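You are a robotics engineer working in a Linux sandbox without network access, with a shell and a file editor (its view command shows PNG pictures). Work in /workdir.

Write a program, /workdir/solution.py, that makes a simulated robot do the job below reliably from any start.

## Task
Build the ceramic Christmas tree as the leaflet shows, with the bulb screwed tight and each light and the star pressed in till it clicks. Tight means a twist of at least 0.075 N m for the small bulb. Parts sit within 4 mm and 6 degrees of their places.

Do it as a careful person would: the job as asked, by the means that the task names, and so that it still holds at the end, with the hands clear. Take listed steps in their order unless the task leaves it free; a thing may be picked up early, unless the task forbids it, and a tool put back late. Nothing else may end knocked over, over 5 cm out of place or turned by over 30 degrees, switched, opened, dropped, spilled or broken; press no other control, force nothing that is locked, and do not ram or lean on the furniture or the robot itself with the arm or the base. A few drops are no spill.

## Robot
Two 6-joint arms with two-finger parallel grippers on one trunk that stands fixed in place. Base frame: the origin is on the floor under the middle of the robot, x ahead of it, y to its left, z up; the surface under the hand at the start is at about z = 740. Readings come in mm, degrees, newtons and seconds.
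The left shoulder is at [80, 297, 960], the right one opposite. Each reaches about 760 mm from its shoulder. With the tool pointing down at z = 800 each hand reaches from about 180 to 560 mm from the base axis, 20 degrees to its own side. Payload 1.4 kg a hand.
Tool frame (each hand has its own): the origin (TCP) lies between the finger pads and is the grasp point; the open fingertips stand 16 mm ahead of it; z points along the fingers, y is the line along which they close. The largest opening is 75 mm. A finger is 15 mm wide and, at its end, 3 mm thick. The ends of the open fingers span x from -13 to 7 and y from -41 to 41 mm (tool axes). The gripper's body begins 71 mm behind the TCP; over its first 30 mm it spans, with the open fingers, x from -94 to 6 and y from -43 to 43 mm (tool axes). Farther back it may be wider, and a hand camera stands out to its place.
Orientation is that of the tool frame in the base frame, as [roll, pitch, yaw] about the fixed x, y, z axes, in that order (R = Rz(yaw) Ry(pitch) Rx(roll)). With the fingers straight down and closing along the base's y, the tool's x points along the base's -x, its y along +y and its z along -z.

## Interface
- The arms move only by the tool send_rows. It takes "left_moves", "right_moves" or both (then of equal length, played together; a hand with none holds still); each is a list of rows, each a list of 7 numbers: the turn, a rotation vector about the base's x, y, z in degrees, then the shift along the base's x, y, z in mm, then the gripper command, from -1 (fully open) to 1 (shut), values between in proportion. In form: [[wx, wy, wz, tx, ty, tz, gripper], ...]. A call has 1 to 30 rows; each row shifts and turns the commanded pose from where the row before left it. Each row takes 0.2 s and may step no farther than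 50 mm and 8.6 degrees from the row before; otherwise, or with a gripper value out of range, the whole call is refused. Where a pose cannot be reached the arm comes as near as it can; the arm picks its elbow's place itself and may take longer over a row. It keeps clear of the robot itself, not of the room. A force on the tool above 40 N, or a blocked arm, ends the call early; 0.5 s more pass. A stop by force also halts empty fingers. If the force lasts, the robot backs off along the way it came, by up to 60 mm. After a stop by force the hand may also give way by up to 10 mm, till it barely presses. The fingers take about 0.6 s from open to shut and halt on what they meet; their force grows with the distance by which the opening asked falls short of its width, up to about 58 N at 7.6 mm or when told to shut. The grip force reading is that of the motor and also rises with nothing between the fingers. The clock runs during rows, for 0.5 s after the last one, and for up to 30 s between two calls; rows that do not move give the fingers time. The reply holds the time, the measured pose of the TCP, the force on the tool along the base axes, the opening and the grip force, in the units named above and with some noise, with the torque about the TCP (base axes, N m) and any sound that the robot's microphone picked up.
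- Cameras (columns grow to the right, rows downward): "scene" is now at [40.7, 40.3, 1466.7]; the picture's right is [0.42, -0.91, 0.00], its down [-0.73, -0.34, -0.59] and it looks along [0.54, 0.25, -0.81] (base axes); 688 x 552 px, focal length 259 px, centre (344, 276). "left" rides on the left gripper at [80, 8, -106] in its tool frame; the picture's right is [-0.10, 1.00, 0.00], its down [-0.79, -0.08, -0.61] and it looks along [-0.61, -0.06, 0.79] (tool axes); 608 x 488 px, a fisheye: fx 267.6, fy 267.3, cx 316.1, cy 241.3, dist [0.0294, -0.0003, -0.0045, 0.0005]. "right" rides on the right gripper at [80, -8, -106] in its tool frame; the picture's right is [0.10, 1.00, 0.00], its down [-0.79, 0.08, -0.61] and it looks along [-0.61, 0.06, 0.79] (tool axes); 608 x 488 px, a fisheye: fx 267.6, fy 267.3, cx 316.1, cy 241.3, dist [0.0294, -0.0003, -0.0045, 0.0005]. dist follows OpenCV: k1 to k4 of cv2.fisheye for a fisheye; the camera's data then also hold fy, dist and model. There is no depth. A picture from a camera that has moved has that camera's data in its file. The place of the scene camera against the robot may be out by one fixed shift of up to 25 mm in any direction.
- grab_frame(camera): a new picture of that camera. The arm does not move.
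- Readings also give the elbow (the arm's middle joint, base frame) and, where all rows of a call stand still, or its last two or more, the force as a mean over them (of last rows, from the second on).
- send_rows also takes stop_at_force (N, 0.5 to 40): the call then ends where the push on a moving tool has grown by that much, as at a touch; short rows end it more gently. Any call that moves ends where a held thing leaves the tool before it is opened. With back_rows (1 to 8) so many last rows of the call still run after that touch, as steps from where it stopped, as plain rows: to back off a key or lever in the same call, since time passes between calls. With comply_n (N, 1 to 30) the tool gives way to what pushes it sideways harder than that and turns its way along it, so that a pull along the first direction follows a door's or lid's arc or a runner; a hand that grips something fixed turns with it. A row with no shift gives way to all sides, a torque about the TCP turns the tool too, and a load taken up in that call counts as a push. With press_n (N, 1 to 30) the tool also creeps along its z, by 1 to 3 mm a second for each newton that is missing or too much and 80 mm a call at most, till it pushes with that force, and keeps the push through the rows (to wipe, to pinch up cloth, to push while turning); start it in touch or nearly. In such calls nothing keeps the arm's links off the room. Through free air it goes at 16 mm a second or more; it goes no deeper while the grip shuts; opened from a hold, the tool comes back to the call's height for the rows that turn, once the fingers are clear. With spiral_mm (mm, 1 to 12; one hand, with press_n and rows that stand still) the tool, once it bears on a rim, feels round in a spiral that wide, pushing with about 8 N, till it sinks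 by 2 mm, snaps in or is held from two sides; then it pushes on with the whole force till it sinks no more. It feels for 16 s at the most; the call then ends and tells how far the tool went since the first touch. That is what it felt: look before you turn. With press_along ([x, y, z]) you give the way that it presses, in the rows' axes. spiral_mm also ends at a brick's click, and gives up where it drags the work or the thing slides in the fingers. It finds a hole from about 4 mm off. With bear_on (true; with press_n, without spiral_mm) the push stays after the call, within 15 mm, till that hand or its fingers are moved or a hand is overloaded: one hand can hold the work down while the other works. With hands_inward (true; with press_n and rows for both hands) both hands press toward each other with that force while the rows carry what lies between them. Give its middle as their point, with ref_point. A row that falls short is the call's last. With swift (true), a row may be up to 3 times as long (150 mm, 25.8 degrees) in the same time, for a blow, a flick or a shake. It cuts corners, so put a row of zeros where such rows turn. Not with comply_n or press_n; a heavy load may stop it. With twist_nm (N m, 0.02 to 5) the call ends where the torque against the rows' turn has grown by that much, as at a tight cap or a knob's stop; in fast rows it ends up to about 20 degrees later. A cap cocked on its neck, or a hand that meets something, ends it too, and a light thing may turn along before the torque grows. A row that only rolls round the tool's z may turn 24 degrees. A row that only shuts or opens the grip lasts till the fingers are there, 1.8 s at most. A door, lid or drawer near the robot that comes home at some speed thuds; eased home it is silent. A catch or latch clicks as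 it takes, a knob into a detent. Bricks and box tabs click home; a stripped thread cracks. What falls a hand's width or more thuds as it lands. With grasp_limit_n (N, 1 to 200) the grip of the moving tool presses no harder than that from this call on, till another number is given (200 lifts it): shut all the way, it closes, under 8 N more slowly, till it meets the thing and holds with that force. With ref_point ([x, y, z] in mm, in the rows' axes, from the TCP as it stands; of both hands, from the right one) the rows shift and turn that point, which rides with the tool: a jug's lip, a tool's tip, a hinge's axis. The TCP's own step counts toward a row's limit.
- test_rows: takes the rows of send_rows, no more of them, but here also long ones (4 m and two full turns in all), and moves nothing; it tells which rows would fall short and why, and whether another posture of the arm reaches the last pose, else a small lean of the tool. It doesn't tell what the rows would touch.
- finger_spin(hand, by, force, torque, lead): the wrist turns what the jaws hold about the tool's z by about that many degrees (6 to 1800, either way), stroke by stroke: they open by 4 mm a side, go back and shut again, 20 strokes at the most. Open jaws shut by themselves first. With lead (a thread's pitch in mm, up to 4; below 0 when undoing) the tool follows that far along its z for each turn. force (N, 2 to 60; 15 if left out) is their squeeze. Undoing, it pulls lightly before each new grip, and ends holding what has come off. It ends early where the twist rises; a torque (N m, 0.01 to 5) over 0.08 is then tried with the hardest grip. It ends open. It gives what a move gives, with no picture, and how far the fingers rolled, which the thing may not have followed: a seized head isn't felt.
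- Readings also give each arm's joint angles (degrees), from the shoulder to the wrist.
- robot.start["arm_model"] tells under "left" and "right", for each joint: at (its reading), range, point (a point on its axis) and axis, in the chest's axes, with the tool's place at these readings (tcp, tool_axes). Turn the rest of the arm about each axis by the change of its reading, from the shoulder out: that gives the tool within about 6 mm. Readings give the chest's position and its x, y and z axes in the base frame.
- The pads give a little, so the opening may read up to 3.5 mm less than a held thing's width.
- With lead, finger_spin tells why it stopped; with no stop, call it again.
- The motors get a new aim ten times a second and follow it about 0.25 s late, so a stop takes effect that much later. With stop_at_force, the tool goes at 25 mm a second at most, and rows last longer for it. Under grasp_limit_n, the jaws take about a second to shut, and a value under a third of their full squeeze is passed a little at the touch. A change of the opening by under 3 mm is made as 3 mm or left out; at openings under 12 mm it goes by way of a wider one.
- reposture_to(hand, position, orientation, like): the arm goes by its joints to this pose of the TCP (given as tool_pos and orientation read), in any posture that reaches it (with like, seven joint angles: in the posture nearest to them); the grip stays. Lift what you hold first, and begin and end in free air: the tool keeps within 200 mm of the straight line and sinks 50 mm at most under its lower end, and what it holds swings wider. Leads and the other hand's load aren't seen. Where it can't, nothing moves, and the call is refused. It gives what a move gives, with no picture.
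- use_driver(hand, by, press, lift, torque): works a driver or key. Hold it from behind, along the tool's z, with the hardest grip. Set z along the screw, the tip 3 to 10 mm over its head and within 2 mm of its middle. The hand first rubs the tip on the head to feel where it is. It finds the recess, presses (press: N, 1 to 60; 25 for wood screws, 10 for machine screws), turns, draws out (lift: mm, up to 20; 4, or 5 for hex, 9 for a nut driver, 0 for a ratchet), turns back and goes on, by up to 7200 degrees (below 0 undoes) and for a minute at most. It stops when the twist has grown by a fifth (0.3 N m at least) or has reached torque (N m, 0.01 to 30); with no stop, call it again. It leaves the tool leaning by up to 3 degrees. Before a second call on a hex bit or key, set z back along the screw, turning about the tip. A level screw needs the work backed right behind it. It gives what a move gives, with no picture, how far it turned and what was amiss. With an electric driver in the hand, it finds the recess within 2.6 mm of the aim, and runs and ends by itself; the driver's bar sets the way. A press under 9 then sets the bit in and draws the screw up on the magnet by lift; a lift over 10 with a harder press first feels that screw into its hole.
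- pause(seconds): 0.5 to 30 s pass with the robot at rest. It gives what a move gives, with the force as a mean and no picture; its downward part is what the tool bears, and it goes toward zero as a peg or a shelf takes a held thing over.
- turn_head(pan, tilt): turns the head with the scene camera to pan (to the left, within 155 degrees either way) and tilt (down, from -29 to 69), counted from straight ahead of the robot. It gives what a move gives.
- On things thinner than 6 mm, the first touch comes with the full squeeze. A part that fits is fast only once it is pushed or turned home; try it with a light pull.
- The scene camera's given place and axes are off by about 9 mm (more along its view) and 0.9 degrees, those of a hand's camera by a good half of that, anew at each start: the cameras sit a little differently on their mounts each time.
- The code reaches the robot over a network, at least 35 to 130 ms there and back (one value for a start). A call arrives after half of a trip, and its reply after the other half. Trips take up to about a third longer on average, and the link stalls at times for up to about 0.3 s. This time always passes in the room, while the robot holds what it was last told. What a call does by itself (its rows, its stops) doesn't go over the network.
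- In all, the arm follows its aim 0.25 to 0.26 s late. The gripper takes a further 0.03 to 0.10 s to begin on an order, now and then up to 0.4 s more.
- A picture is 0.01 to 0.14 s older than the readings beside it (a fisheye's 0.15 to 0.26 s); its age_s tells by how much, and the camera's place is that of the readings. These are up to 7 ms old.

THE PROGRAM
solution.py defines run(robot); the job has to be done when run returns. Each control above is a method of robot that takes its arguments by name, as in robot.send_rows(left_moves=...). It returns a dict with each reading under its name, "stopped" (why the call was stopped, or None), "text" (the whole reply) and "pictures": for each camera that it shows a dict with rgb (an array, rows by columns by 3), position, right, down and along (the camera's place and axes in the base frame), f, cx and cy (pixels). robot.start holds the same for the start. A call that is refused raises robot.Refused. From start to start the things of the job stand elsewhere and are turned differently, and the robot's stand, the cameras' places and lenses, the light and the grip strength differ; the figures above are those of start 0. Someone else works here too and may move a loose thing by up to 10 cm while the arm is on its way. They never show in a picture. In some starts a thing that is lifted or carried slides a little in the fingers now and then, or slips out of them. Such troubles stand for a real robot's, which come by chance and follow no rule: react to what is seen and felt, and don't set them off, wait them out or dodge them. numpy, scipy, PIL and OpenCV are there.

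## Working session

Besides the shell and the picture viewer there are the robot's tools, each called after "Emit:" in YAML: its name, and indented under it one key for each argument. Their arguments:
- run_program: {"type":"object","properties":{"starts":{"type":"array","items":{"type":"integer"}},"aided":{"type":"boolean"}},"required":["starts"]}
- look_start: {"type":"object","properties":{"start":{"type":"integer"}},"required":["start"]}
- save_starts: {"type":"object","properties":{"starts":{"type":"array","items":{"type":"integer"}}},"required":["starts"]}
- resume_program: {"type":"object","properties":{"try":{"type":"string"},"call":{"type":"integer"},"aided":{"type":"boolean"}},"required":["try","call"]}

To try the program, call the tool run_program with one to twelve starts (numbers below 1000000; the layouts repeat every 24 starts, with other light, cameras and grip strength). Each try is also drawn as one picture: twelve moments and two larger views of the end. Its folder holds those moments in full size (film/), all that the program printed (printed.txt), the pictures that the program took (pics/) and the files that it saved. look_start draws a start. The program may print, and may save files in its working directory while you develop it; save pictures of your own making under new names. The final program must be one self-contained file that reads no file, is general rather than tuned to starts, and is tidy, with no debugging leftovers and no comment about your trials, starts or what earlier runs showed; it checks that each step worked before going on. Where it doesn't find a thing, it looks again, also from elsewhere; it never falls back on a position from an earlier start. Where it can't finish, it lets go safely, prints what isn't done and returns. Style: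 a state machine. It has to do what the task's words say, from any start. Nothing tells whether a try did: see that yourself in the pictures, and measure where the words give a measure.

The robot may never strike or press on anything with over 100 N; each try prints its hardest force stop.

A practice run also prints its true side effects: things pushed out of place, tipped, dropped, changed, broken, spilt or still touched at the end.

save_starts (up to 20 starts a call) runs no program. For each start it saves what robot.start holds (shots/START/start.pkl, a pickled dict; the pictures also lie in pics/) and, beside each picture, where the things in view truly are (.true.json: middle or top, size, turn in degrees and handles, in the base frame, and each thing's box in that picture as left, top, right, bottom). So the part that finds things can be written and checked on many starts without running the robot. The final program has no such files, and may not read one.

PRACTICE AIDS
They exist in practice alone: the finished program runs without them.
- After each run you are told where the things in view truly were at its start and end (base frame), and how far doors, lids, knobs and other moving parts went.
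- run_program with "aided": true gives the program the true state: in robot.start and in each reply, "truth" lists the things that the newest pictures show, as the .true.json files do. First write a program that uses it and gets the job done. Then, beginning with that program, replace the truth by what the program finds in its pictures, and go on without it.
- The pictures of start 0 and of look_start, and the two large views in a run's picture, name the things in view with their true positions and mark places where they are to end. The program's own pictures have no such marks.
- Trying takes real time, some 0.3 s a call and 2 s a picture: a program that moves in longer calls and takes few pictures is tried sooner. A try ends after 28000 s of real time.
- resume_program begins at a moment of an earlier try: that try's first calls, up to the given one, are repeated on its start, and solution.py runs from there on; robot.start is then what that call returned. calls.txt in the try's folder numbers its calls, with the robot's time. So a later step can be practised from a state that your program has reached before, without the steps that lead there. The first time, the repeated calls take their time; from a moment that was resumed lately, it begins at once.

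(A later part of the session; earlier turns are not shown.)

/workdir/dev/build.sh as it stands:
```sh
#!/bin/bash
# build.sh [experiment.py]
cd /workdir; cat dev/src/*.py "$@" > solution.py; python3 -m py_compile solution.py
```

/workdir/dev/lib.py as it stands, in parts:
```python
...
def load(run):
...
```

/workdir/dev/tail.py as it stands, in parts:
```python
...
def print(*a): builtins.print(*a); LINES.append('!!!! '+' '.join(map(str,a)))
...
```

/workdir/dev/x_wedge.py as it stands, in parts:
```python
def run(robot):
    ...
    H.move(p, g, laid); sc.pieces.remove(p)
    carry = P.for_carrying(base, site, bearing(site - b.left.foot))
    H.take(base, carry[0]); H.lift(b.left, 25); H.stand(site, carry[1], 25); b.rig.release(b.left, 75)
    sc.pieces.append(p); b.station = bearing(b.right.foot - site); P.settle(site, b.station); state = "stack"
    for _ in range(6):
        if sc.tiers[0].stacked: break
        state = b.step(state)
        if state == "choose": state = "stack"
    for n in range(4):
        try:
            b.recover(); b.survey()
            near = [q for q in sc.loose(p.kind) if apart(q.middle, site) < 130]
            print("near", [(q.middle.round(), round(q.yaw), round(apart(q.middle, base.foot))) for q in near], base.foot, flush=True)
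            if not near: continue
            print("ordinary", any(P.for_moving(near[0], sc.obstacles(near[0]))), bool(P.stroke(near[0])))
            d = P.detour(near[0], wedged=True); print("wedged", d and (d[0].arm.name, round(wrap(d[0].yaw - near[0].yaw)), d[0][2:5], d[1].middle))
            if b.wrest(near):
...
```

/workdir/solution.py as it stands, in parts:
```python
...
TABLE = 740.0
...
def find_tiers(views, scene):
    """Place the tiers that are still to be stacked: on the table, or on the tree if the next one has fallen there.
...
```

Emit:
run_program:
  starts: [0,1,6,16,17,4]
  aided: true

```text
start 0: the program crashed; ended at 235 s after 110 calls; force stops 0; side effects: none; picture: runs/051_start0/film.png
truly, at the start (base frame, mm): tree base middle [464.0, 243.0, 763.0], turned -87.0 degrees; large tree tier middle [435.0, 441.0, 776.0], turned -180.0 degrees; middle tree tier middle [317.0, 671.0, 773.0], turned 151.0 degrees; small tree tier middle [595.0, 642.0, 781.0], turned -55.0 degrees; small bulb middle [274.0, -16.0, 751.0], turned -138.0 degrees; red peg light middle [292.0, -171.0, 746.0], turned -46.0 degrees; red peg light middle [588.0, -11.0, 746.0], turned -21.0 degrees; red peg light middle [282.0, 133.0, 746.0], turned -61.0 degrees; red peg light middle [391.0, 132.0, 746.0], turned -155.0 degrees; red peg light middle [507.0, -215.0, 746.0], turned 58.0 degrees; yellow peg light middle [264.0, 220.0, 746.0], turned -22.0 degrees; yellow peg light middle [577.0, 218.0, 746.0], turned -156.0 degrees; yellow peg light middle [478.0, 112.0, 746.0], turned 149.0 degrees; yellow peg light middle [368.0, -179.0, 746.0], turned 52.0 degrees; yellow peg light middle [543.0, 124.0, 746.0], turned -164.0 degrees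; blue peg light middle [340.0, 228.0, 746.0], turned -150.0 degrees
truly, at the end (base frame, mm): tree base middle [440.0, 256.0, 763.0], turned -85.0 degrees; large tree tier middle [439.0, 256.0, 811.0], turned 145.0 degrees; small tree tier middle [595.0, 642.0, 781.0], turned -55.0 degrees; small bulb middle [274.0, -16.0, 751.0], turned -138.0 degrees; red peg light middle [292.0, -171.0, 746.0], turned -46.0 degrees; red peg light middle [588.0, -11.0, 746.0], turned -21.0 degrees; red peg light middle [658.0, -122.0, 746.0], turned -170.0 degrees; red peg light middle [282.0, 133.0, 746.0], turned -61.0 degrees; red peg light middle [391.0, 132.0, 746.0], turned -155.0 degrees; red peg light middle [507.0, -215.0, 746.0], turned 58.0 degrees; yellow peg light middle [264.0, 220.0, 746.0], turned -22.0 degrees; yellow peg light middle [478.0, 112.0, 746.0], turned 149.0 degrees; yellow peg light middle [368.0, -179.0, 746.0], turned 52.0 degrees; yellow peg light middle [543.0, 124.0, 746.0], turned -164.0 degrees; blue peg light middle [366.0, 296.0, 746.0], turned -17.0 degrees; blue peg light middle [360.0, 91.0, 746.0], turned -155.0 degrees
theta 150 at [382.21848811 292.15333333 745.85      ]
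Traceback (most recent call last):
  File "solution.py", line 2593, in run
    b.recover(); b.survey()
    ~~~~~~~~~^^
  File "solution.py", line 2533, in recover
    arms = self.rig.arms if self.troubles[-1] == "recover" and len(self.troubles) % 2 else self.rig.arms[::-1]
                            ~~~~~~~~~~~~~^^^^
IndexError: list index out of range

start 1: the program crashed; ended at 246 s after 112 calls; force stops 0; side effects: none; picture: runs/051_start1/film.png
truly, at the start (base frame, mm): tree base middle [463.0, 249.0, 763.0], turned -85.0 degrees; large tree tier middle [575.0, 447.0, 776.0], turned -7.0 degrees; middle tree tier middle [379.0, 657.0, 773.0], turned -32.0 degrees; small tree tier middle [622.0, 638.0, 781.0], turned 41.0 degrees; small bulb middle [328.0, 140.0, 751.0], turned 146.0 degrees; red peg light middle [334.0, 205.0, 746.0], turned -5.0 degrees; red peg light middle [586.0, 240.0, 746.0], turned -103.0 degrees; red peg light middle [292.0, 2.0, 746.0], turned 59.0 degrees; red peg light middle [356.0, 27.0, 746.0], turned -178.0 degrees; red peg light middle [526.0, 130.0, 746.0], turned -3.0 degrees; red peg light middle [454.0, 136.0, 746.0], turned 101.0 degrees; yellow peg light middle [288.0, 375.0, 746.0], turned 110.0 degrees; yellow peg light middle [608.0, 168.0, 746.0], turned 75.0 degrees; yellow peg light middle [393.0, -211.0, 746.0], turned 61.0 degrees; yellow peg light middle [600.0, -24.0, 746.0], turned -87.0 degrees; yellow peg light middle [395.0, -110.0, 768.0], turned 85.0 degrees
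truly, at the end (base frame, mm): tree base middle [442.0, 260.0, 763.0], turned -83.0 degrees; large tree tier middle [441.0, 261.0, 811.0], turned -37.0 degrees; middle tree tier middle [379.0, 657.0, 773.0], turned -32.0 degrees; small tree tier middle [622.0, 638.0, 781.0], turned 41.0 degrees; small bulb middle [328.0, 140.0, 751.0], turned 146.0 degrees; red peg light middle [334.0, 205.0, 746.0], turned -5.0 degrees; red peg light middle [586.0, 240.0, 746.0], turned -103.0 degrees; red peg light middle [292.0, 2.0, 746.0], turned 59.0 degrees; red peg light middle [356.0, 27.0, 746.0], turned -178.0 degrees; red peg light middle [526.0, 130.0, 746.0], turned -3.0 degrees; red peg light middle [454.0, 136.0, 746.0], turned 101.0 degrees; yellow peg light middle [288.0, 375.0, 746.0], turned 110.0 degrees; yellow peg light middle [608.0, 168.0, 746.0], turned 75.0 degrees; yellow peg light middle [393.0, -211.0, 746.0], turned 61.0 degrees; yellow peg light middle [600.0, -24.0, 746.0], turned -87.0 degrees; yellow peg light middle [395.0, -110.0, 768.0], turned 85.0 degrees
theta 150 at [364.39715478 311.47428571 745.85      ]
Traceback (most recent call last):
  File "solution.py", line 2593, in run
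    b.recover(); b.survey()
    ~~~~~~~~~^^
  File "solution.py", line 2533, in recover
    arms = self.rig.arms if self.troubles[-1] == "recover" and len(self.troubles) % 2 else self.rig.arms[::-1]
                            ~~~~~~~~~~~~~^^^^
IndexError: list index out of range

start 6: the program crashed; ended at 239 s after 111 calls; force stops 0; side effects: none; picture: runs/051_start6/film.png
truly, at the start (base frame, mm): tree base middle [500.0, 250.0, 763.0], turned -90.0 degrees; large tree tier middle [498.0, 471.0, 776.0], turned -23.0 degrees; middle tree tier middle [396.0, 727.0, 773.0], turned -141.0 degrees; small tree tier middle [577.0, 694.0, 781.0], turned 176.0 degrees; small bulb middle [445.0, 116.0, 751.0], turned -151.0 degrees; red peg light middle [476.0, -241.0, 746.0], turned 26.0 degrees; red peg light middle [299.0, -54.0, 746.0], turned 66.0 degrees; red peg light middle [619.0, 271.0, 746.0], turned 161.0 degrees; red peg light middle [520.0, 125.0, 746.0], turned -113.0 degrees; red peg light middle [310.0, 102.0, 746.0], turned 64.0 degrees; red peg light middle [444.0, -29.0, 768.0], turned -112.0 degrees; yellow peg light middle [351.0, 323.0, 746.0], turned -83.0 degrees; yellow peg light middle [290.0, 212.0, 746.0], turned -112.0 degrees; yellow peg light middle [323.0, 15.0, 746.0], turned -86.0 degrees; yellow peg light middle [593.0, -73.0, 746.0], turned -65.0 degrees; yellow peg light middle [342.0, 232.0, 746.0], turned 168.0 degrees
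truly, at the end (base frame, mm): tree base middle [480.0, 249.0, 763.0], turned -91.0 degrees; large tree tier middle [478.0, 250.0, 811.0], turned -61.0 degrees; small bulb middle [445.0, 116.0, 751.0], turned -151.0 degrees; red peg light middle [476.0, -241.0, 746.0], turned 26.0 degrees; red peg light middle [299.0, -54.0, 746.0], turned 66.0 degrees; red peg light middle [520.0, 125.0, 746.0], turned -113.0 degrees; red peg light middle [310.0, 102.0, 746.0], turned 64.0 degrees; red peg light middle [444.0, -29.0, 768.0], turned -112.0 degrees; yellow peg light middle [351.0, 323.0, 746.0], turned -83.0 degrees; yellow peg light middle [290.0, 212.0, 746.0], turned -112.0 degrees; yellow peg light middle [323.0, 15.0, 746.0], turned -86.0 degrees; yellow peg light middle [593.0, -73.0, 746.0], turned -65.0 degrees; yellow peg light middle [342.0, 232.0, 746.0], turned 168.0 degrees; blue peg light middle [387.0, 249.0, 746.0], turned -180.0 degrees; blue peg light middle [361.0, 140.0, 746.0], turned 104.0 degrees; blue peg light middle [343.0, -70.0, 746.0], turned 71.0 degrees
theta 180 at [374.98666667 247.         745.85      ]
Traceback (most recent call last):
  File "solution.py", line 2593, in run
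    b.recover(); b.survey()
    ~~~~~~~~~^^
  File "solution.py", line 2533, in recover
    arms = self.rig.arms if self.troubles[-1] == "recover" and len(self.troubles) % 2 else self.rig.arms[::-1]
                            ~~~~~~~~~~~~~^^^^
IndexError: list index out of range

start 16: the program crashed; ended at 240 s after 110 calls; force stops 0; side effects: none; picture: runs/051_start16/film.png
truly, at the start (base frame, mm): tree base middle [443.0, 216.0, 763.0], turned -89.0 degrees; large tree tier middle [543.0, 409.0, 776.0], turned 2.0 degrees; middle tree tier middle [333.0, 685.0, 773.0], turned 83.0 degrees; small tree tier middle [558.0, 602.0, 781.0], turned -41.0 degrees; small bulb middle [250.0, -96.0, 751.0], turned -76.0 degrees; red peg light middle [275.0, 348.0, 746.0], turned -174.0 degrees; red peg light middle [315.0, 165.0, 746.0], turned -25.0 degrees; red peg light middle [325.0, -255.0, 746.0], turned 76.0 degrees; red peg light middle [294.0, 76.0, 746.0], turned -121.0 degrees; red peg light middle [348.0, -205.0, 746.0], turned 179.0 degrees; red peg light middle [367.0, 84.0, 746.0], turned -115.0 degrees; yellow peg light middle [395.0, -277.0, 746.0], turned 126.0 degrees; yellow peg light middle [328.0, 243.0, 746.0], turned -76.0 degrees; yellow peg light middle [624.0, 17.0, 746.0], turned -58.0 degrees; yellow peg light middle [245.0, 122.0, 746.0], turned -85.0 degrees; yellow peg light middle [499.0, -252.0, 746.0], turned 179.0 degrees
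truly, at the end (base frame, mm): tree base middle [428.0, 240.0, 763.0], turned -86.0 degrees; large tree tier middle [427.0, 240.0, 811.0], turned -25.0 degrees; small tree tier middle [558.0, 602.0, 781.0], turned -41.0 degrees; small bulb middle [250.0, -96.0, 751.0], turned -76.0 degrees; red peg light middle [275.0, 348.0, 746.0], turned -174.0 degrees; red peg light middle [315.0, 165.0, 746.0], turned -25.0 degrees; red peg light middle [325.0, -255.0, 746.0], turned 76.0 degrees; red peg light middle [294.0, 76.0, 746.0], turned -121.0 degrees; red peg light middle [348.0, -205.0, 746.0], turned 179.0 degrees; red peg light middle [367.0, 84.0, 746.0], turned -115.0 degrees; yellow peg light middle [395.0, -277.0, 746.0], turned 126.0 degrees; yellow peg light middle [385.0, 309.0, 746.0], turned -47.0 degrees; yellow peg light middle [624.0, 17.0, 746.0], turned -58.0 degrees; yellow peg light middle [245.0, 122.0, 746.0], turned -85.0 degrees; yellow peg light middle [499.0, -252.0, 746.0], turned 179.0 degrees; blue peg light middle [343.0, 330.0, 746.0], turned 148.0 degrees
theta 120 at [392.98666667 304.70151189 745.85      ]
Traceback (most recent call last):
  File "solution.py", line 2593, in run
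    b.recover(); b.survey()
    ~~~~~~~~~^^
  File "solution.py", line 2533, in recover
    arms = self.rig.arms if self.troubles[-1] == "recover" and len(self.troubles) % 2 else self.rig.arms[::-1]
                            ~~~~~~~~~~~~~^^^^
IndexError: list index out of range

start 17: the program crashed; ended at 243 s after 112 calls; force stops 0; side effects: none; picture: runs/051_start17/film.png
truly, at the start (base frame, mm): tree base middle [480.0, 290.0, 763.0], turned -81.0 degrees; large tree tier middle [454.0, 522.0, 776.0], turned 8.0 degrees; middle tree tier middle [405.0, 735.0, 773.0], turned -117.0 degrees; small tree tier middle [657.0, 721.0, 781.0], turned -4.0 degrees; small bulb middle [283.0, -55.0, 751.0], turned 159.0 degrees; red peg light middle [615.0, 63.0, 746.0], turned 6.0 degrees; red peg light middle [460.0, -133.0, 746.0], turned 15.0 degrees; red peg light middle [665.0, 279.0, 746.0], turned -144.0 degrees; red peg light middle [302.0, 125.0, 746.0], turned 41.0 degrees; red peg light middle [353.0, 98.0, 746.0], turned 73.0 degrees; yellow peg light middle [302.0, 207.0, 746.0], turned -28.0 degrees; yellow peg light middle [314.0, 30.0, 746.0], turned -116.0 degrees; yellow peg light middle [587.0, 175.0, 746.0], turned 7.0 degrees; yellow peg light middle [676.0, 178.0, 746.0], turned 46.0 degrees; yellow peg light middle [593.0, -18.0, 746.0], turned -114.0 degrees; blue peg light middle [359.0, 246.0, 746.0], turned 108.0 degrees
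truly, at the end (base frame, mm): tree base middle [482.0, 316.0, 763.0], turned -77.0 degrees; large tree tier middle [481.0, 316.0, 811.0], turned -36.0 degrees; small tree tier middle [657.0, 721.0, 781.0], turned -4.0 degrees; small bulb middle [283.0, -55.0, 751.0], turned 159.0 degrees; red peg light middle [615.0, 63.0, 746.0], turned 6.0 degrees; red peg light middle [460.0, -133.0, 746.0], turned 15.0 degrees; red peg light middle [302.0, 125.0, 746.0], turned 41.0 degrees; red peg light middle [660.0, -82.0, 746.0], turned 84.0 degrees; red peg light middle [353.0, 98.0, 746.0], turned 73.0 degrees; yellow peg light middle [302.0, 207.0, 746.0], turned -28.0 degrees; yellow peg light middle [314.0, 30.0, 746.0], turned -116.0 degrees; yellow peg light middle [593.0, -18.0, 746.0], turned -114.0 degrees; blue peg light middle [482.0, 399.0, 746.0], turned -79.0 degrees; blue peg light middle [377.0, 187.0, 746.0], turned 102.0 degrees; blue peg light middle [518.0, -179.0, 746.0], turned -60.0 degrees; blue peg light middle [585.0, -92.0, 746.0], turned -78.0 degrees
theta 90 at [468.872      404.10933333 745.85      ]
Traceback (most recent call last):
  File "solution.py", line 2593, in run
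    b.recover(); b.survey()
    ~~~~~~~~~^^
  File "solution.py", line 2533, in recover
    arms = self.rig.arms if self.troubles[-1] == "recover" and len(self.troubles) % 2 else self.rig.arms[::-1]
                            ~~~~~~~~~~~~~^^^^
IndexError: list index out of range

start 4: the program crashed; ended at 249 s after 109 calls; force stops 0; side effects: none; picture: runs/051_start4/film.png
truly, at the start (base frame, mm): tree base middle [491.0, 341.0, 763.0], turned 29.0 degrees; large tree tier middle [476.0, 560.0, 776.0], turned 5.0 degrees; middle tree tier middle [326.0, 769.0, 773.0], turned 96.0 degrees; small tree tier middle [525.0, 795.0, 781.0], turned 155.0 degrees; small bulb middle [302.0, -168.0, 751.0], turned -118.0 degrees; red peg light middle [385.0, -159.0, 746.0], turned 95.0 degrees; red peg light middle [320.0, -118.0, 746.0], turned -116.0 degrees; red peg light middle [534.0, 69.0, 746.0], turned -166.0 degrees; red peg light middle [250.0, -110.0, 746.0], turned 126.0 degrees; red peg light middle [471.0, 147.0, 746.0], turned 121.0 degrees; red peg light middle [238.0, 77.0, 746.0], turned -59.0 degrees; yellow peg light middle [267.0, 27.0, 746.0], turned -27.0 degrees; yellow peg light middle [338.0, 188.0, 746.0], turned -166.0 degrees; yellow peg light middle [516.0, -136.0, 746.0], turned 45.0 degrees; yellow peg light middle [597.0, 152.0, 746.0], turned -142.0 degrees; yellow peg light middle [438.0, -133.0, 746.0], turned 10.0 degrees
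truly, at the end (base frame, mm): tree base middle [475.0, 331.0, 763.0], turned 27.0 degrees; large tree tier middle [474.0, 332.0, 811.0], turned -38.0 degrees; middle tree tier middle [326.0, 769.0, 773.0], turned 96.0 degrees; small bulb middle [302.0, -168.0, 751.0], turned -118.0 degrees; red peg light middle [385.0, -159.0, 746.0], turned 95.0 degrees; red peg light middle [320.0, -118.0, 746.0], turned -116.0 degrees; red peg light middle [534.0, 69.0, 746.0], turned -166.0 degrees; red peg light middle [250.0, -110.0, 746.0], turned 126.0 degrees; red peg light middle [471.0, 147.0, 746.0], turned 121.0 degrees; red peg light middle [238.0, 77.0, 746.0], turned -59.0 degrees; yellow peg light middle [267.0, 27.0, 746.0], turned -27.0 degrees; yellow peg light middle [394.0, 290.0, 746.0], turned 28.0 degrees; yellow peg light middle [516.0, -136.0, 746.0], turned 45.0 degrees; yellow peg light middle [597.0, 152.0, 746.0], turned -142.0 degrees; yellow peg light middle [438.0, -133.0, 746.0], turned 10.0 degrees; blue peg light middle [266.0, -38.0, 746.0], turned 158.0 degrees
theta 210 at [378.84515478 298.5376     745.85      ]
Traceback (most recent call last):
  File "solution.py", line 2593, in run
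    b.recover(); b.survey()
    ~~~~~~~~~^^
  File "solution.py", line 2533, in recover
    arms = self.rig.arms if self.troubles[-1] == "recover" and len(self.troubles) % 2 else self.rig.arms[::-1]
                            ~~~~~~~~~~~~~^^^^
IndexError: list index out of range
```

```bash
cd /workdir/dev; sed -i 's/^    for n in range(4):$/    b.troubles.append("x")\n    for n in range(3):/' x_wedge.py; ./build.sh dev/x_wedge.py
```

```text
(no output)
```

Emit:
run_program:
  starts: [0,6,16,17,4]
  aided: true

```text
start 0: the program crashed; ended at 389 s after 183 calls; force stops 0; side effects: none; picture: runs/052_start0/film.png
truly, at the start (base frame, mm): tree base middle [464.0, 243.0, 763.0], turned -87.0 degrees; large tree tier middle [435.0, 441.0, 776.0], turned -180.0 degrees; middle tree tier middle [317.0, 671.0, 773.0], turned 151.0 degrees; small tree tier middle [595.0, 642.0, 781.0], turned -55.0 degrees; small bulb middle [274.0, -16.0, 751.0], turned -138.0 degrees; red peg light middle [292.0, -171.0, 746.0], turned -46.0 degrees; red peg light middle [588.0, -11.0, 746.0], turned -21.0 degrees; red peg light middle [282.0, 133.0, 746.0], turned -61.0 degrees; red peg light middle [391.0, 132.0, 746.0], turned -155.0 degrees; red peg light middle [507.0, -215.0, 746.0], turned 58.0 degrees; yellow peg light middle [264.0, 220.0, 746.0], turned -22.0 degrees; yellow peg light middle [577.0, 218.0, 746.0], turned -156.0 degrees; yellow peg light middle [478.0, 112.0, 746.0], turned 149.0 degrees; yellow peg light middle [368.0, -179.0, 746.0], turned 52.0 degrees; yellow peg light middle [543.0, 124.0, 746.0], turned -164.0 degrees; blue peg light middle [340.0, 228.0, 746.0], turned -150.0 degrees
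truly, at the end (base frame, mm): tree base middle [440.0, 255.0, 763.0], turned -85.0 degrees; large tree tier middle [439.0, 255.0, 811.0], turned 146.0 degrees; middle tree tier middle [317.0, 671.0, 773.0], turned 151.0 degrees; small tree tier middle [595.0, 642.0, 781.0], turned -55.0 degrees; small bulb middle [274.0, -16.0, 751.0], turned -138.0 degrees; red peg light middle [292.0, -171.0, 746.0], turned -46.0 degrees; red peg light middle [588.0, -11.0, 746.0], turned -21.0 degrees; red peg light middle [658.0, -122.0, 746.0], turned -170.0 degrees; red peg light middle [282.0, 133.0, 746.0], turned -61.0 degrees; red peg light middle [391.0, 132.0, 746.0], turned -155.0 degrees; red peg light middle [507.0, -215.0, 746.0], turned 58.0 degrees; yellow peg light middle [264.0, 220.0, 746.0], turned -22.0 degrees; yellow peg light middle [478.0, 112.0, 746.0], turned 149.0 degrees; yellow peg light middle [368.0, -179.0, 746.0], turned 52.0 degrees; yellow peg light middle [543.0, 124.0, 746.0], turned -164.0 degrees; blue peg light middle [293.0, 255.0, 746.0], turned 1.0 degrees
theta 150 at [381.8242024  293.07580952 745.85      ]
near [(array([383., 292., 746.]), -108, 83)] [453.98181626 250.02247619 740.        ]
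ordinary False False
wedged ('left', -135, (-25, 22.0, -14), array([306.13794943, 255.95269362, 745.85      ]))
trouble the blue light is not where it was
near [(array([382., 293., 746.]), -108, 84)] [453.98181626 250.02247619 740.        ]
ordinary False False
wedged ('left', -165, (-35, 16.0, -14), array([306.13794943, 255.95269362, 745.85      ]))
WRESTED True [306.58426614 252.04711382 745.85      ]
Traceback (most recent call last):
  File "solution.py", line 2604, in run
    raise SystemError("end of the experiment")
SystemError: end of the experiment

start 6: the program crashed; ended at 337 s after 152 calls; force stops 0; side effects: none; picture: runs/052_start6/film.png
truly, at the start (base frame, mm): tree base middle [500.0, 250.0, 763.0], turned -90.0 degrees; large tree tier middle [498.0, 471.0, 776.0], turned -23.0 degrees; middle tree tier middle [396.0, 727.0, 773.0], turned -141.0 degrees; small tree tier middle [577.0, 694.0, 781.0], turned 176.0 degrees; small bulb middle [445.0, 116.0, 751.0], turned -151.0 degrees; red peg light middle [476.0, -241.0, 746.0], turned 26.0 degrees; red peg light middle [299.0, -54.0, 746.0], turned 66.0 degrees; red peg light middle [619.0, 271.0, 746.0], turned 161.0 degrees; red peg light middle [520.0, 125.0, 746.0], turned -113.0 degrees; red peg light middle [310.0, 102.0, 746.0], turned 64.0 degrees; red peg light middle [444.0, -29.0, 768.0], turned -112.0 degrees; yellow peg light middle [351.0, 323.0, 746.0], turned -83.0 degrees; yellow peg light middle [290.0, 212.0, 746.0], turned -112.0 degrees; yellow peg light middle [323.0, 15.0, 746.0], turned -86.0 degrees; yellow peg light middle [593.0, -73.0, 746.0], turned -65.0 degrees; yellow peg light middle [342.0, 232.0, 746.0], turned 168.0 degrees
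truly, at the end (base frame, mm): tree base middle [481.0, 249.0, 763.0], turned -90.0 degrees; large tree tier middle [479.0, 251.0, 811.0], turned -61.0 degrees; middle tree tier middle [396.0, 727.0, 773.0], turned -141.0 degrees; small tree tier middle [577.0, 694.0, 781.0], turned 176.0 degrees; small bulb middle [445.0, 116.0, 751.0], turned -151.0 degrees; red peg light middle [476.0, -241.0, 746.0], turned 26.0 degrees; red peg light middle [299.0, -54.0, 746.0], turned 66.0 degrees; red peg light middle [520.0, 125.0, 746.0], turned -113.0 degrees; red peg light middle [310.0, 102.0, 746.0], turned 64.0 degrees; red peg light middle [444.0, -29.0, 768.0], turned -112.0 degrees; yellow peg light middle [351.0, 323.0, 746.0], turned -83.0 degrees; yellow peg light middle [290.0, 212.0, 746.0], turned -112.0 degrees; yellow peg light middle [323.0, 15.0, 746.0], turned -86.0 degrees; yellow peg light middle [593.0, -73.0, 746.0], turned -65.0 degrees; yellow peg light middle [342.0, 232.0, 746.0], turned 75.0 degrees; blue peg light middle [581.0, 19.0, 746.0], turned 4.0 degrees
theta 180 at [375.55555556 247.11111111 745.85      ]
near [(array([379., 245., 746.]), -90, 87)] [465.95555556 248.14444444 740.        ]
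ordinary False False
wedged ('left', -45, (-35, 30.7, 0), array([568.36499758,  17.5291626 , 745.85      ]))
WRESTED True [568.74324815  13.57370199 745.85      ]
Traceback (most recent call last):
  File "solution.py", line 2604, in run
    raise SystemError("end of the experiment")
SystemError: end of the experiment

start 16: the program crashed; ended at 493 s after 227 calls; force stops 0; side effects: none; picture: runs/052_start16/film.png
truly, at the start (base frame, mm): tree base middle [443.0, 216.0, 763.0], turned -89.0 degrees; large tree tier middle [543.0, 409.0, 776.0], turned 2.0 degrees; middle tree tier middle [333.0, 685.0, 773.0], turned 83.0 degrees; small tree tier middle [558.0, 602.0, 781.0], turned -41.0 degrees; small bulb middle [250.0, -96.0, 751.0], turned -76.0 degrees; red peg light middle [275.0, 348.0, 746.0], turned -174.0 degrees; red peg light middle [315.0, 165.0, 746.0], turned -25.0 degrees; red peg light middle [325.0, -255.0, 746.0], turned 76.0 degrees; red peg light middle [294.0, 76.0, 746.0], turned -121.0 degrees; red peg light middle [348.0, -205.0, 746.0], turned 179.0 degrees; red peg light middle [367.0, 84.0, 746.0], turned -115.0 degrees; yellow peg light middle [395.0, -277.0, 746.0], turned 126.0 degrees; yellow peg light middle [328.0, 243.0, 746.0], turned -76.0 degrees; yellow peg light middle [624.0, 17.0, 746.0], turned -58.0 degrees; yellow peg light middle [245.0, 122.0, 746.0], turned -85.0 degrees; yellow peg light middle [499.0, -252.0, 746.0], turned 179.0 degrees
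truly, at the end (base frame, mm): tree base middle [430.0, 241.0, 763.0], turned -86.0 degrees; large tree tier middle [431.0, 241.0, 811.0], turned -31.0 degrees; middle tree tier middle [333.0, 685.0, 773.0], turned 83.0 degrees; small tree tier middle [558.0, 602.0, 781.0], turned -41.0 degrees; small bulb middle [250.0, -96.0, 751.0], turned -76.0 degrees; red peg light middle [275.0, 348.0, 746.0], turned -174.0 degrees; red peg light middle [315.0, 165.0, 746.0], turned -25.0 degrees; red peg light middle [325.0, -255.0, 746.0], turned 76.0 degrees; red peg light middle [294.0, 76.0, 746.0], turned -121.0 degrees; red peg light middle [348.0, -205.0, 746.0], turned 179.0 degrees; red peg light middle [367.0, 84.0, 746.0], turned -115.0 degrees; yellow peg light middle [395.0, -277.0, 746.0], turned 126.0 degrees; yellow peg light middle [352.0, -136.0, 765.0], turned -7.0 degrees; yellow peg light middle [624.0, 17.0, 746.0], turned -58.0 degrees; yellow peg light middle [245.0, 122.0, 746.0], turned -85.0 degrees; yellow peg light middle [499.0, -252.0, 746.0], turned 179.0 degrees
theta 120 at [392.62857143 304.61084522 745.85      ]
near [(array([390., 307., 746.]), -138, 85)] [433.19257143 232.86535257 740.        ]
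ordinary False False
wedged ('left', -90, (-25, 38.0, 0), array([ 354.76078627, -147.12989143,  764.25      ]))
trouble the yellow light is not well in the fingers
near [(array([398., 303., 746.]), -127, 78)] [433.19257143 232.86535257 740.        ]
ordinary False False
wedged ('left', -105, (-35, 38.0, 0), array([ 356.2266931 , -101.28399338,  764.25      ]))
trouble the yellow light is not well in the fingers
near [(array([399., 301., 746.]), -144, 76)] [433.19257143 232.86535257 740.        ]
ordinary False False
wedged ('left', -90, (-25, 38.0, 0), array([ 355.47700145, -146.24084928,  764.25      ]))
WRESTED True [ 353.25894865 -141.63328359  764.25      ]
Traceback (most recent call last):
  File "solution.py", line 2604, in run
    raise SystemError("end of the experiment")
SystemError: end of the experiment

start 17: the program crashed; ended at 330 s after 154 calls; force stops 0; side effects: none; picture: runs/052_start17/film.png
truly, at the start (base frame, mm): tree base middle [480.0, 290.0, 763.0], turned -81.0 degrees; large tree tier middle [454.0, 522.0, 776.0], turned 8.0 degrees; middle tree tier middle [405.0, 735.0, 773.0], turned -117.0 degrees; small tree tier middle [657.0, 721.0, 781.0], turned -4.0 degrees; small bulb middle [283.0, -55.0, 751.0], turned 159.0 degrees; red peg light middle [615.0, 63.0, 746.0], turned 6.0 degrees; red peg light middle [460.0, -133.0, 746.0], turned 15.0 degrees; red peg light middle [665.0, 279.0, 746.0], turned -144.0 degrees; red peg light middle [302.0, 125.0, 746.0], turned 41.0 degrees; red peg light middle [353.0, 98.0, 746.0], turned 73.0 degrees; yellow peg light middle [302.0, 207.0, 746.0], turned -28.0 degrees; yellow peg light middle [314.0, 30.0, 746.0], turned -116.0 degrees; yellow peg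 light middle [587.0, 175.0, 746.0], turned 7.0 degrees; yellow peg light middle [676.0, 178.0, 746.0], turned 46.0 degrees; yellow peg light middle [593.0, -18.0, 746.0], turned -114.0 degrees; blue peg light middle [359.0, 246.0, 746.0], turned 108.0 degrees
truly, at the end (base frame, mm): tree base middle [459.0, 283.0, 763.0], turned -82.0 degrees; large tree tier middle [458.0, 284.0, 811.0], turned -36.0 degrees; middle tree tier middle [405.0, 735.0, 773.0], turned -117.0 degrees; small tree tier middle [657.0, 721.0, 781.0], turned -4.0 degrees; small bulb middle [283.0, -55.0, 751.0], turned 159.0 degrees; red peg light middle [615.0, 63.0, 746.0], turned 6.0 degrees; red peg light middle [460.0, -133.0, 746.0], turned 15.0 degrees; red peg light middle [302.0, 125.0, 746.0], turned 41.0 degrees; red peg light middle [660.0, -82.0, 746.0], turned 84.0 degrees; red peg light middle [353.0, 98.0, 746.0], turned 73.0 degrees; yellow peg light middle [302.0, 207.0, 746.0], turned -28.0 degrees; yellow peg light middle [314.0, 30.0, 746.0], turned -116.0 degrees; yellow peg light middle [593.0, -18.0, 746.0], turned -114.0 degrees; blue peg light middle [405.0, -37.0, 765.0], turned 37.0 degrees; blue peg light middle [518.0, -179.0, 746.0], turned -60.0 degrees; blue peg light middle [585.0, -92.0, 746.0], turned -78.0 degrees
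theta 195 at [360.7407519  263.87271139 745.85      ]
near [(array([370., 189., 746.]), 103, 126), (array([360., 262., 746.]), -63, 91)] [448.20299259 287.19499689 740.        ]
ordinary True True
wedged ('left', -180, (25, 21.7, 0), array([399.57538468, -35.65005083, 764.25      ]))
WRESTED True [398.74591716 -34.88713887 764.25      ]
Traceback (most recent call last):
  File "solution.py", line 2604, in run
    raise SystemError("end of the experiment")
SystemError: end of the experiment

start 4: the program crashed; ended at 189 s after 70 calls; force stops 0; side effects: none; picture: runs/052_start4/film.png
truly, at the start (base frame, mm): tree base middle [491.0, 341.0, 763.0], turned 29.0 degrees; large tree tier middle [476.0, 560.0, 776.0], turned 5.0 degrees; middle tree tier middle [326.0, 769.0, 773.0], turned 96.0 degrees; small tree tier middle [525.0, 795.0, 781.0], turned 155.0 degrees; small bulb middle [302.0, -168.0, 751.0], turned -118.0 degrees; red peg light middle [385.0, -159.0, 746.0], turned 95.0 degrees; red peg light middle [320.0, -118.0, 746.0], turned -116.0 degrees; red peg light middle [534.0, 69.0, 746.0], turned -166.0 degrees; red peg light middle [250.0, -110.0, 746.0], turned 126.0 degrees; red peg light middle [471.0, 147.0, 746.0], turned 121.0 degrees; red peg light middle [238.0, 77.0, 746.0], turned -59.0 degrees; yellow peg light middle [267.0, 27.0, 746.0], turned -27.0 degrees; yellow peg light middle [338.0, 188.0, 746.0], turned -166.0 degrees; yellow peg light middle [516.0, -136.0, 746.0], turned 45.0 degrees; yellow peg light middle [597.0, 152.0, 746.0], turned -142.0 degrees; yellow peg light middle [438.0, -133.0, 746.0], turned 10.0 degrees
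truly, at the end (base frame, mm): tree base middle [491.0, 341.0, 763.0], turned 29.0 degrees; large tree tier middle [476.0, 560.0, 776.0], turned 5.0 degrees; middle tree tier middle [326.0, 769.0, 773.0], turned 96.0 degrees; small bulb middle [302.0, -168.0, 751.0], turned -118.0 degrees; red peg light middle [385.0, -159.0, 746.0], turned 95.0 degrees; red peg light middle [320.0, -118.0, 746.0], turned -116.0 degrees; red peg light middle [534.0, 69.0, 746.0], turned -166.0 degrees; red peg light middle [250.0, -110.0, 746.0], turned 126.0 degrees; red peg light middle [471.0, 147.0, 746.0], turned 121.0 degrees; red peg light middle [238.0, 77.0, 746.0], turned -59.0 degrees; yellow peg light middle [267.0, 27.0, 746.0], turned -27.0 degrees; yellow peg light middle [338.0, 188.0, 746.0], turned -166.0 degrees; yellow peg light middle [516.0, -136.0, 746.0], turned 45.0 degrees; yellow peg light middle [597.0, 152.0, 746.0], turned -142.0 degrees; yellow peg light middle [438.0, -133.0, 746.0], turned 10.0 degrees; blue peg light middle [266.0, -38.0, 746.0], turned 158.0 degrees
theta 150 at [380.41606387 410.63272727 745.85      ]
Traceback (most recent call last):
  File "solution.py", line 2583, in run
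    H.move(p, g, laid); sc.pieces.remove(p)
    ~~~~~~^^^^^^^^^^^^
  File "solution.py", line 1998, in move
    self.take(piece, grasp)
    ~~~~~~~~~^^^^^^^^^^^^^^
  File "solution.py", line 1940, in take
    yaw = grasp.yaw + (self.check_place(thing, arm, 12) if look else 0.0)
                       ~~~~~~~~~~~~~~~~^^^^^^^^^^^^^^^^
  File "solution.py", line 1927, in check_place
    raise Moved(f"the {thing.name} lies otherwise than was thought")
<run_path>.Moved: the blue light lies otherwise than was thought
```

```bash
cd /workdir/dev; ./build.sh; awk 'length>120 {print FILENAME": "FNR}' src/*.py; python3 -m pyflakes ../solution.py 2>/dev/null | head; diff <(cat src_050/*.py) ../solution.py | grep -c '^[<>]'; tail -5 ../solution.py; (timeout 80 python3 mock.py 0 > /tmp/o1 2>&1 & timeout 80 python3 - > /tmp/o2 2>&1 <<'E'
from replay import *
sc,sur=pickle.load(open('/tmp/050_start242.pkl','rb'))
sc.base.foot=np.array([470.,200,TABLE])
for ss in sur[1:]:
    find_tiers(ss,sc); print([None if t.foot is None else t.foot.round().tolist() for t in sc.tiers]); sc.tiers[0].stacked=sc.tiers[1].stacked=True
E
wait); cut -c1-200 /tmp/o1 /tmp/o2; cp -r src src_053; cp ../solution.py solution_053.py
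```

```text
65

def run(robot):
    builder, state = Builder(robot), "calibrate"
    while state:
        state = builder.step(state)
The tree is built.
0 45s None 722 4421 (-2, 'light', 'right')
   carries 47 rows 751 rows>880 56 mean peak 853 high: [('bulb', 'right', 'set_bulb', 29, 909, 851, 839, 386)]
[[466.0, 181.0, 773.0], [379.0, 622.0, 740.0], [702.0, 728.0, 740.0]]
[[466.0, 181.0, 773.0], [379.0, 622.0, 740.0], [702.0, 728.0, 740.0]]
[[466.0, 181.0, 773.0], [379.0, 622.0, 740.0], [700.0, 727.0, 740.0]]
[[466.0, 181.0, 773.0], [379.0, 622.0, 740.0], [702.0, 725.0, 740.0]]
```

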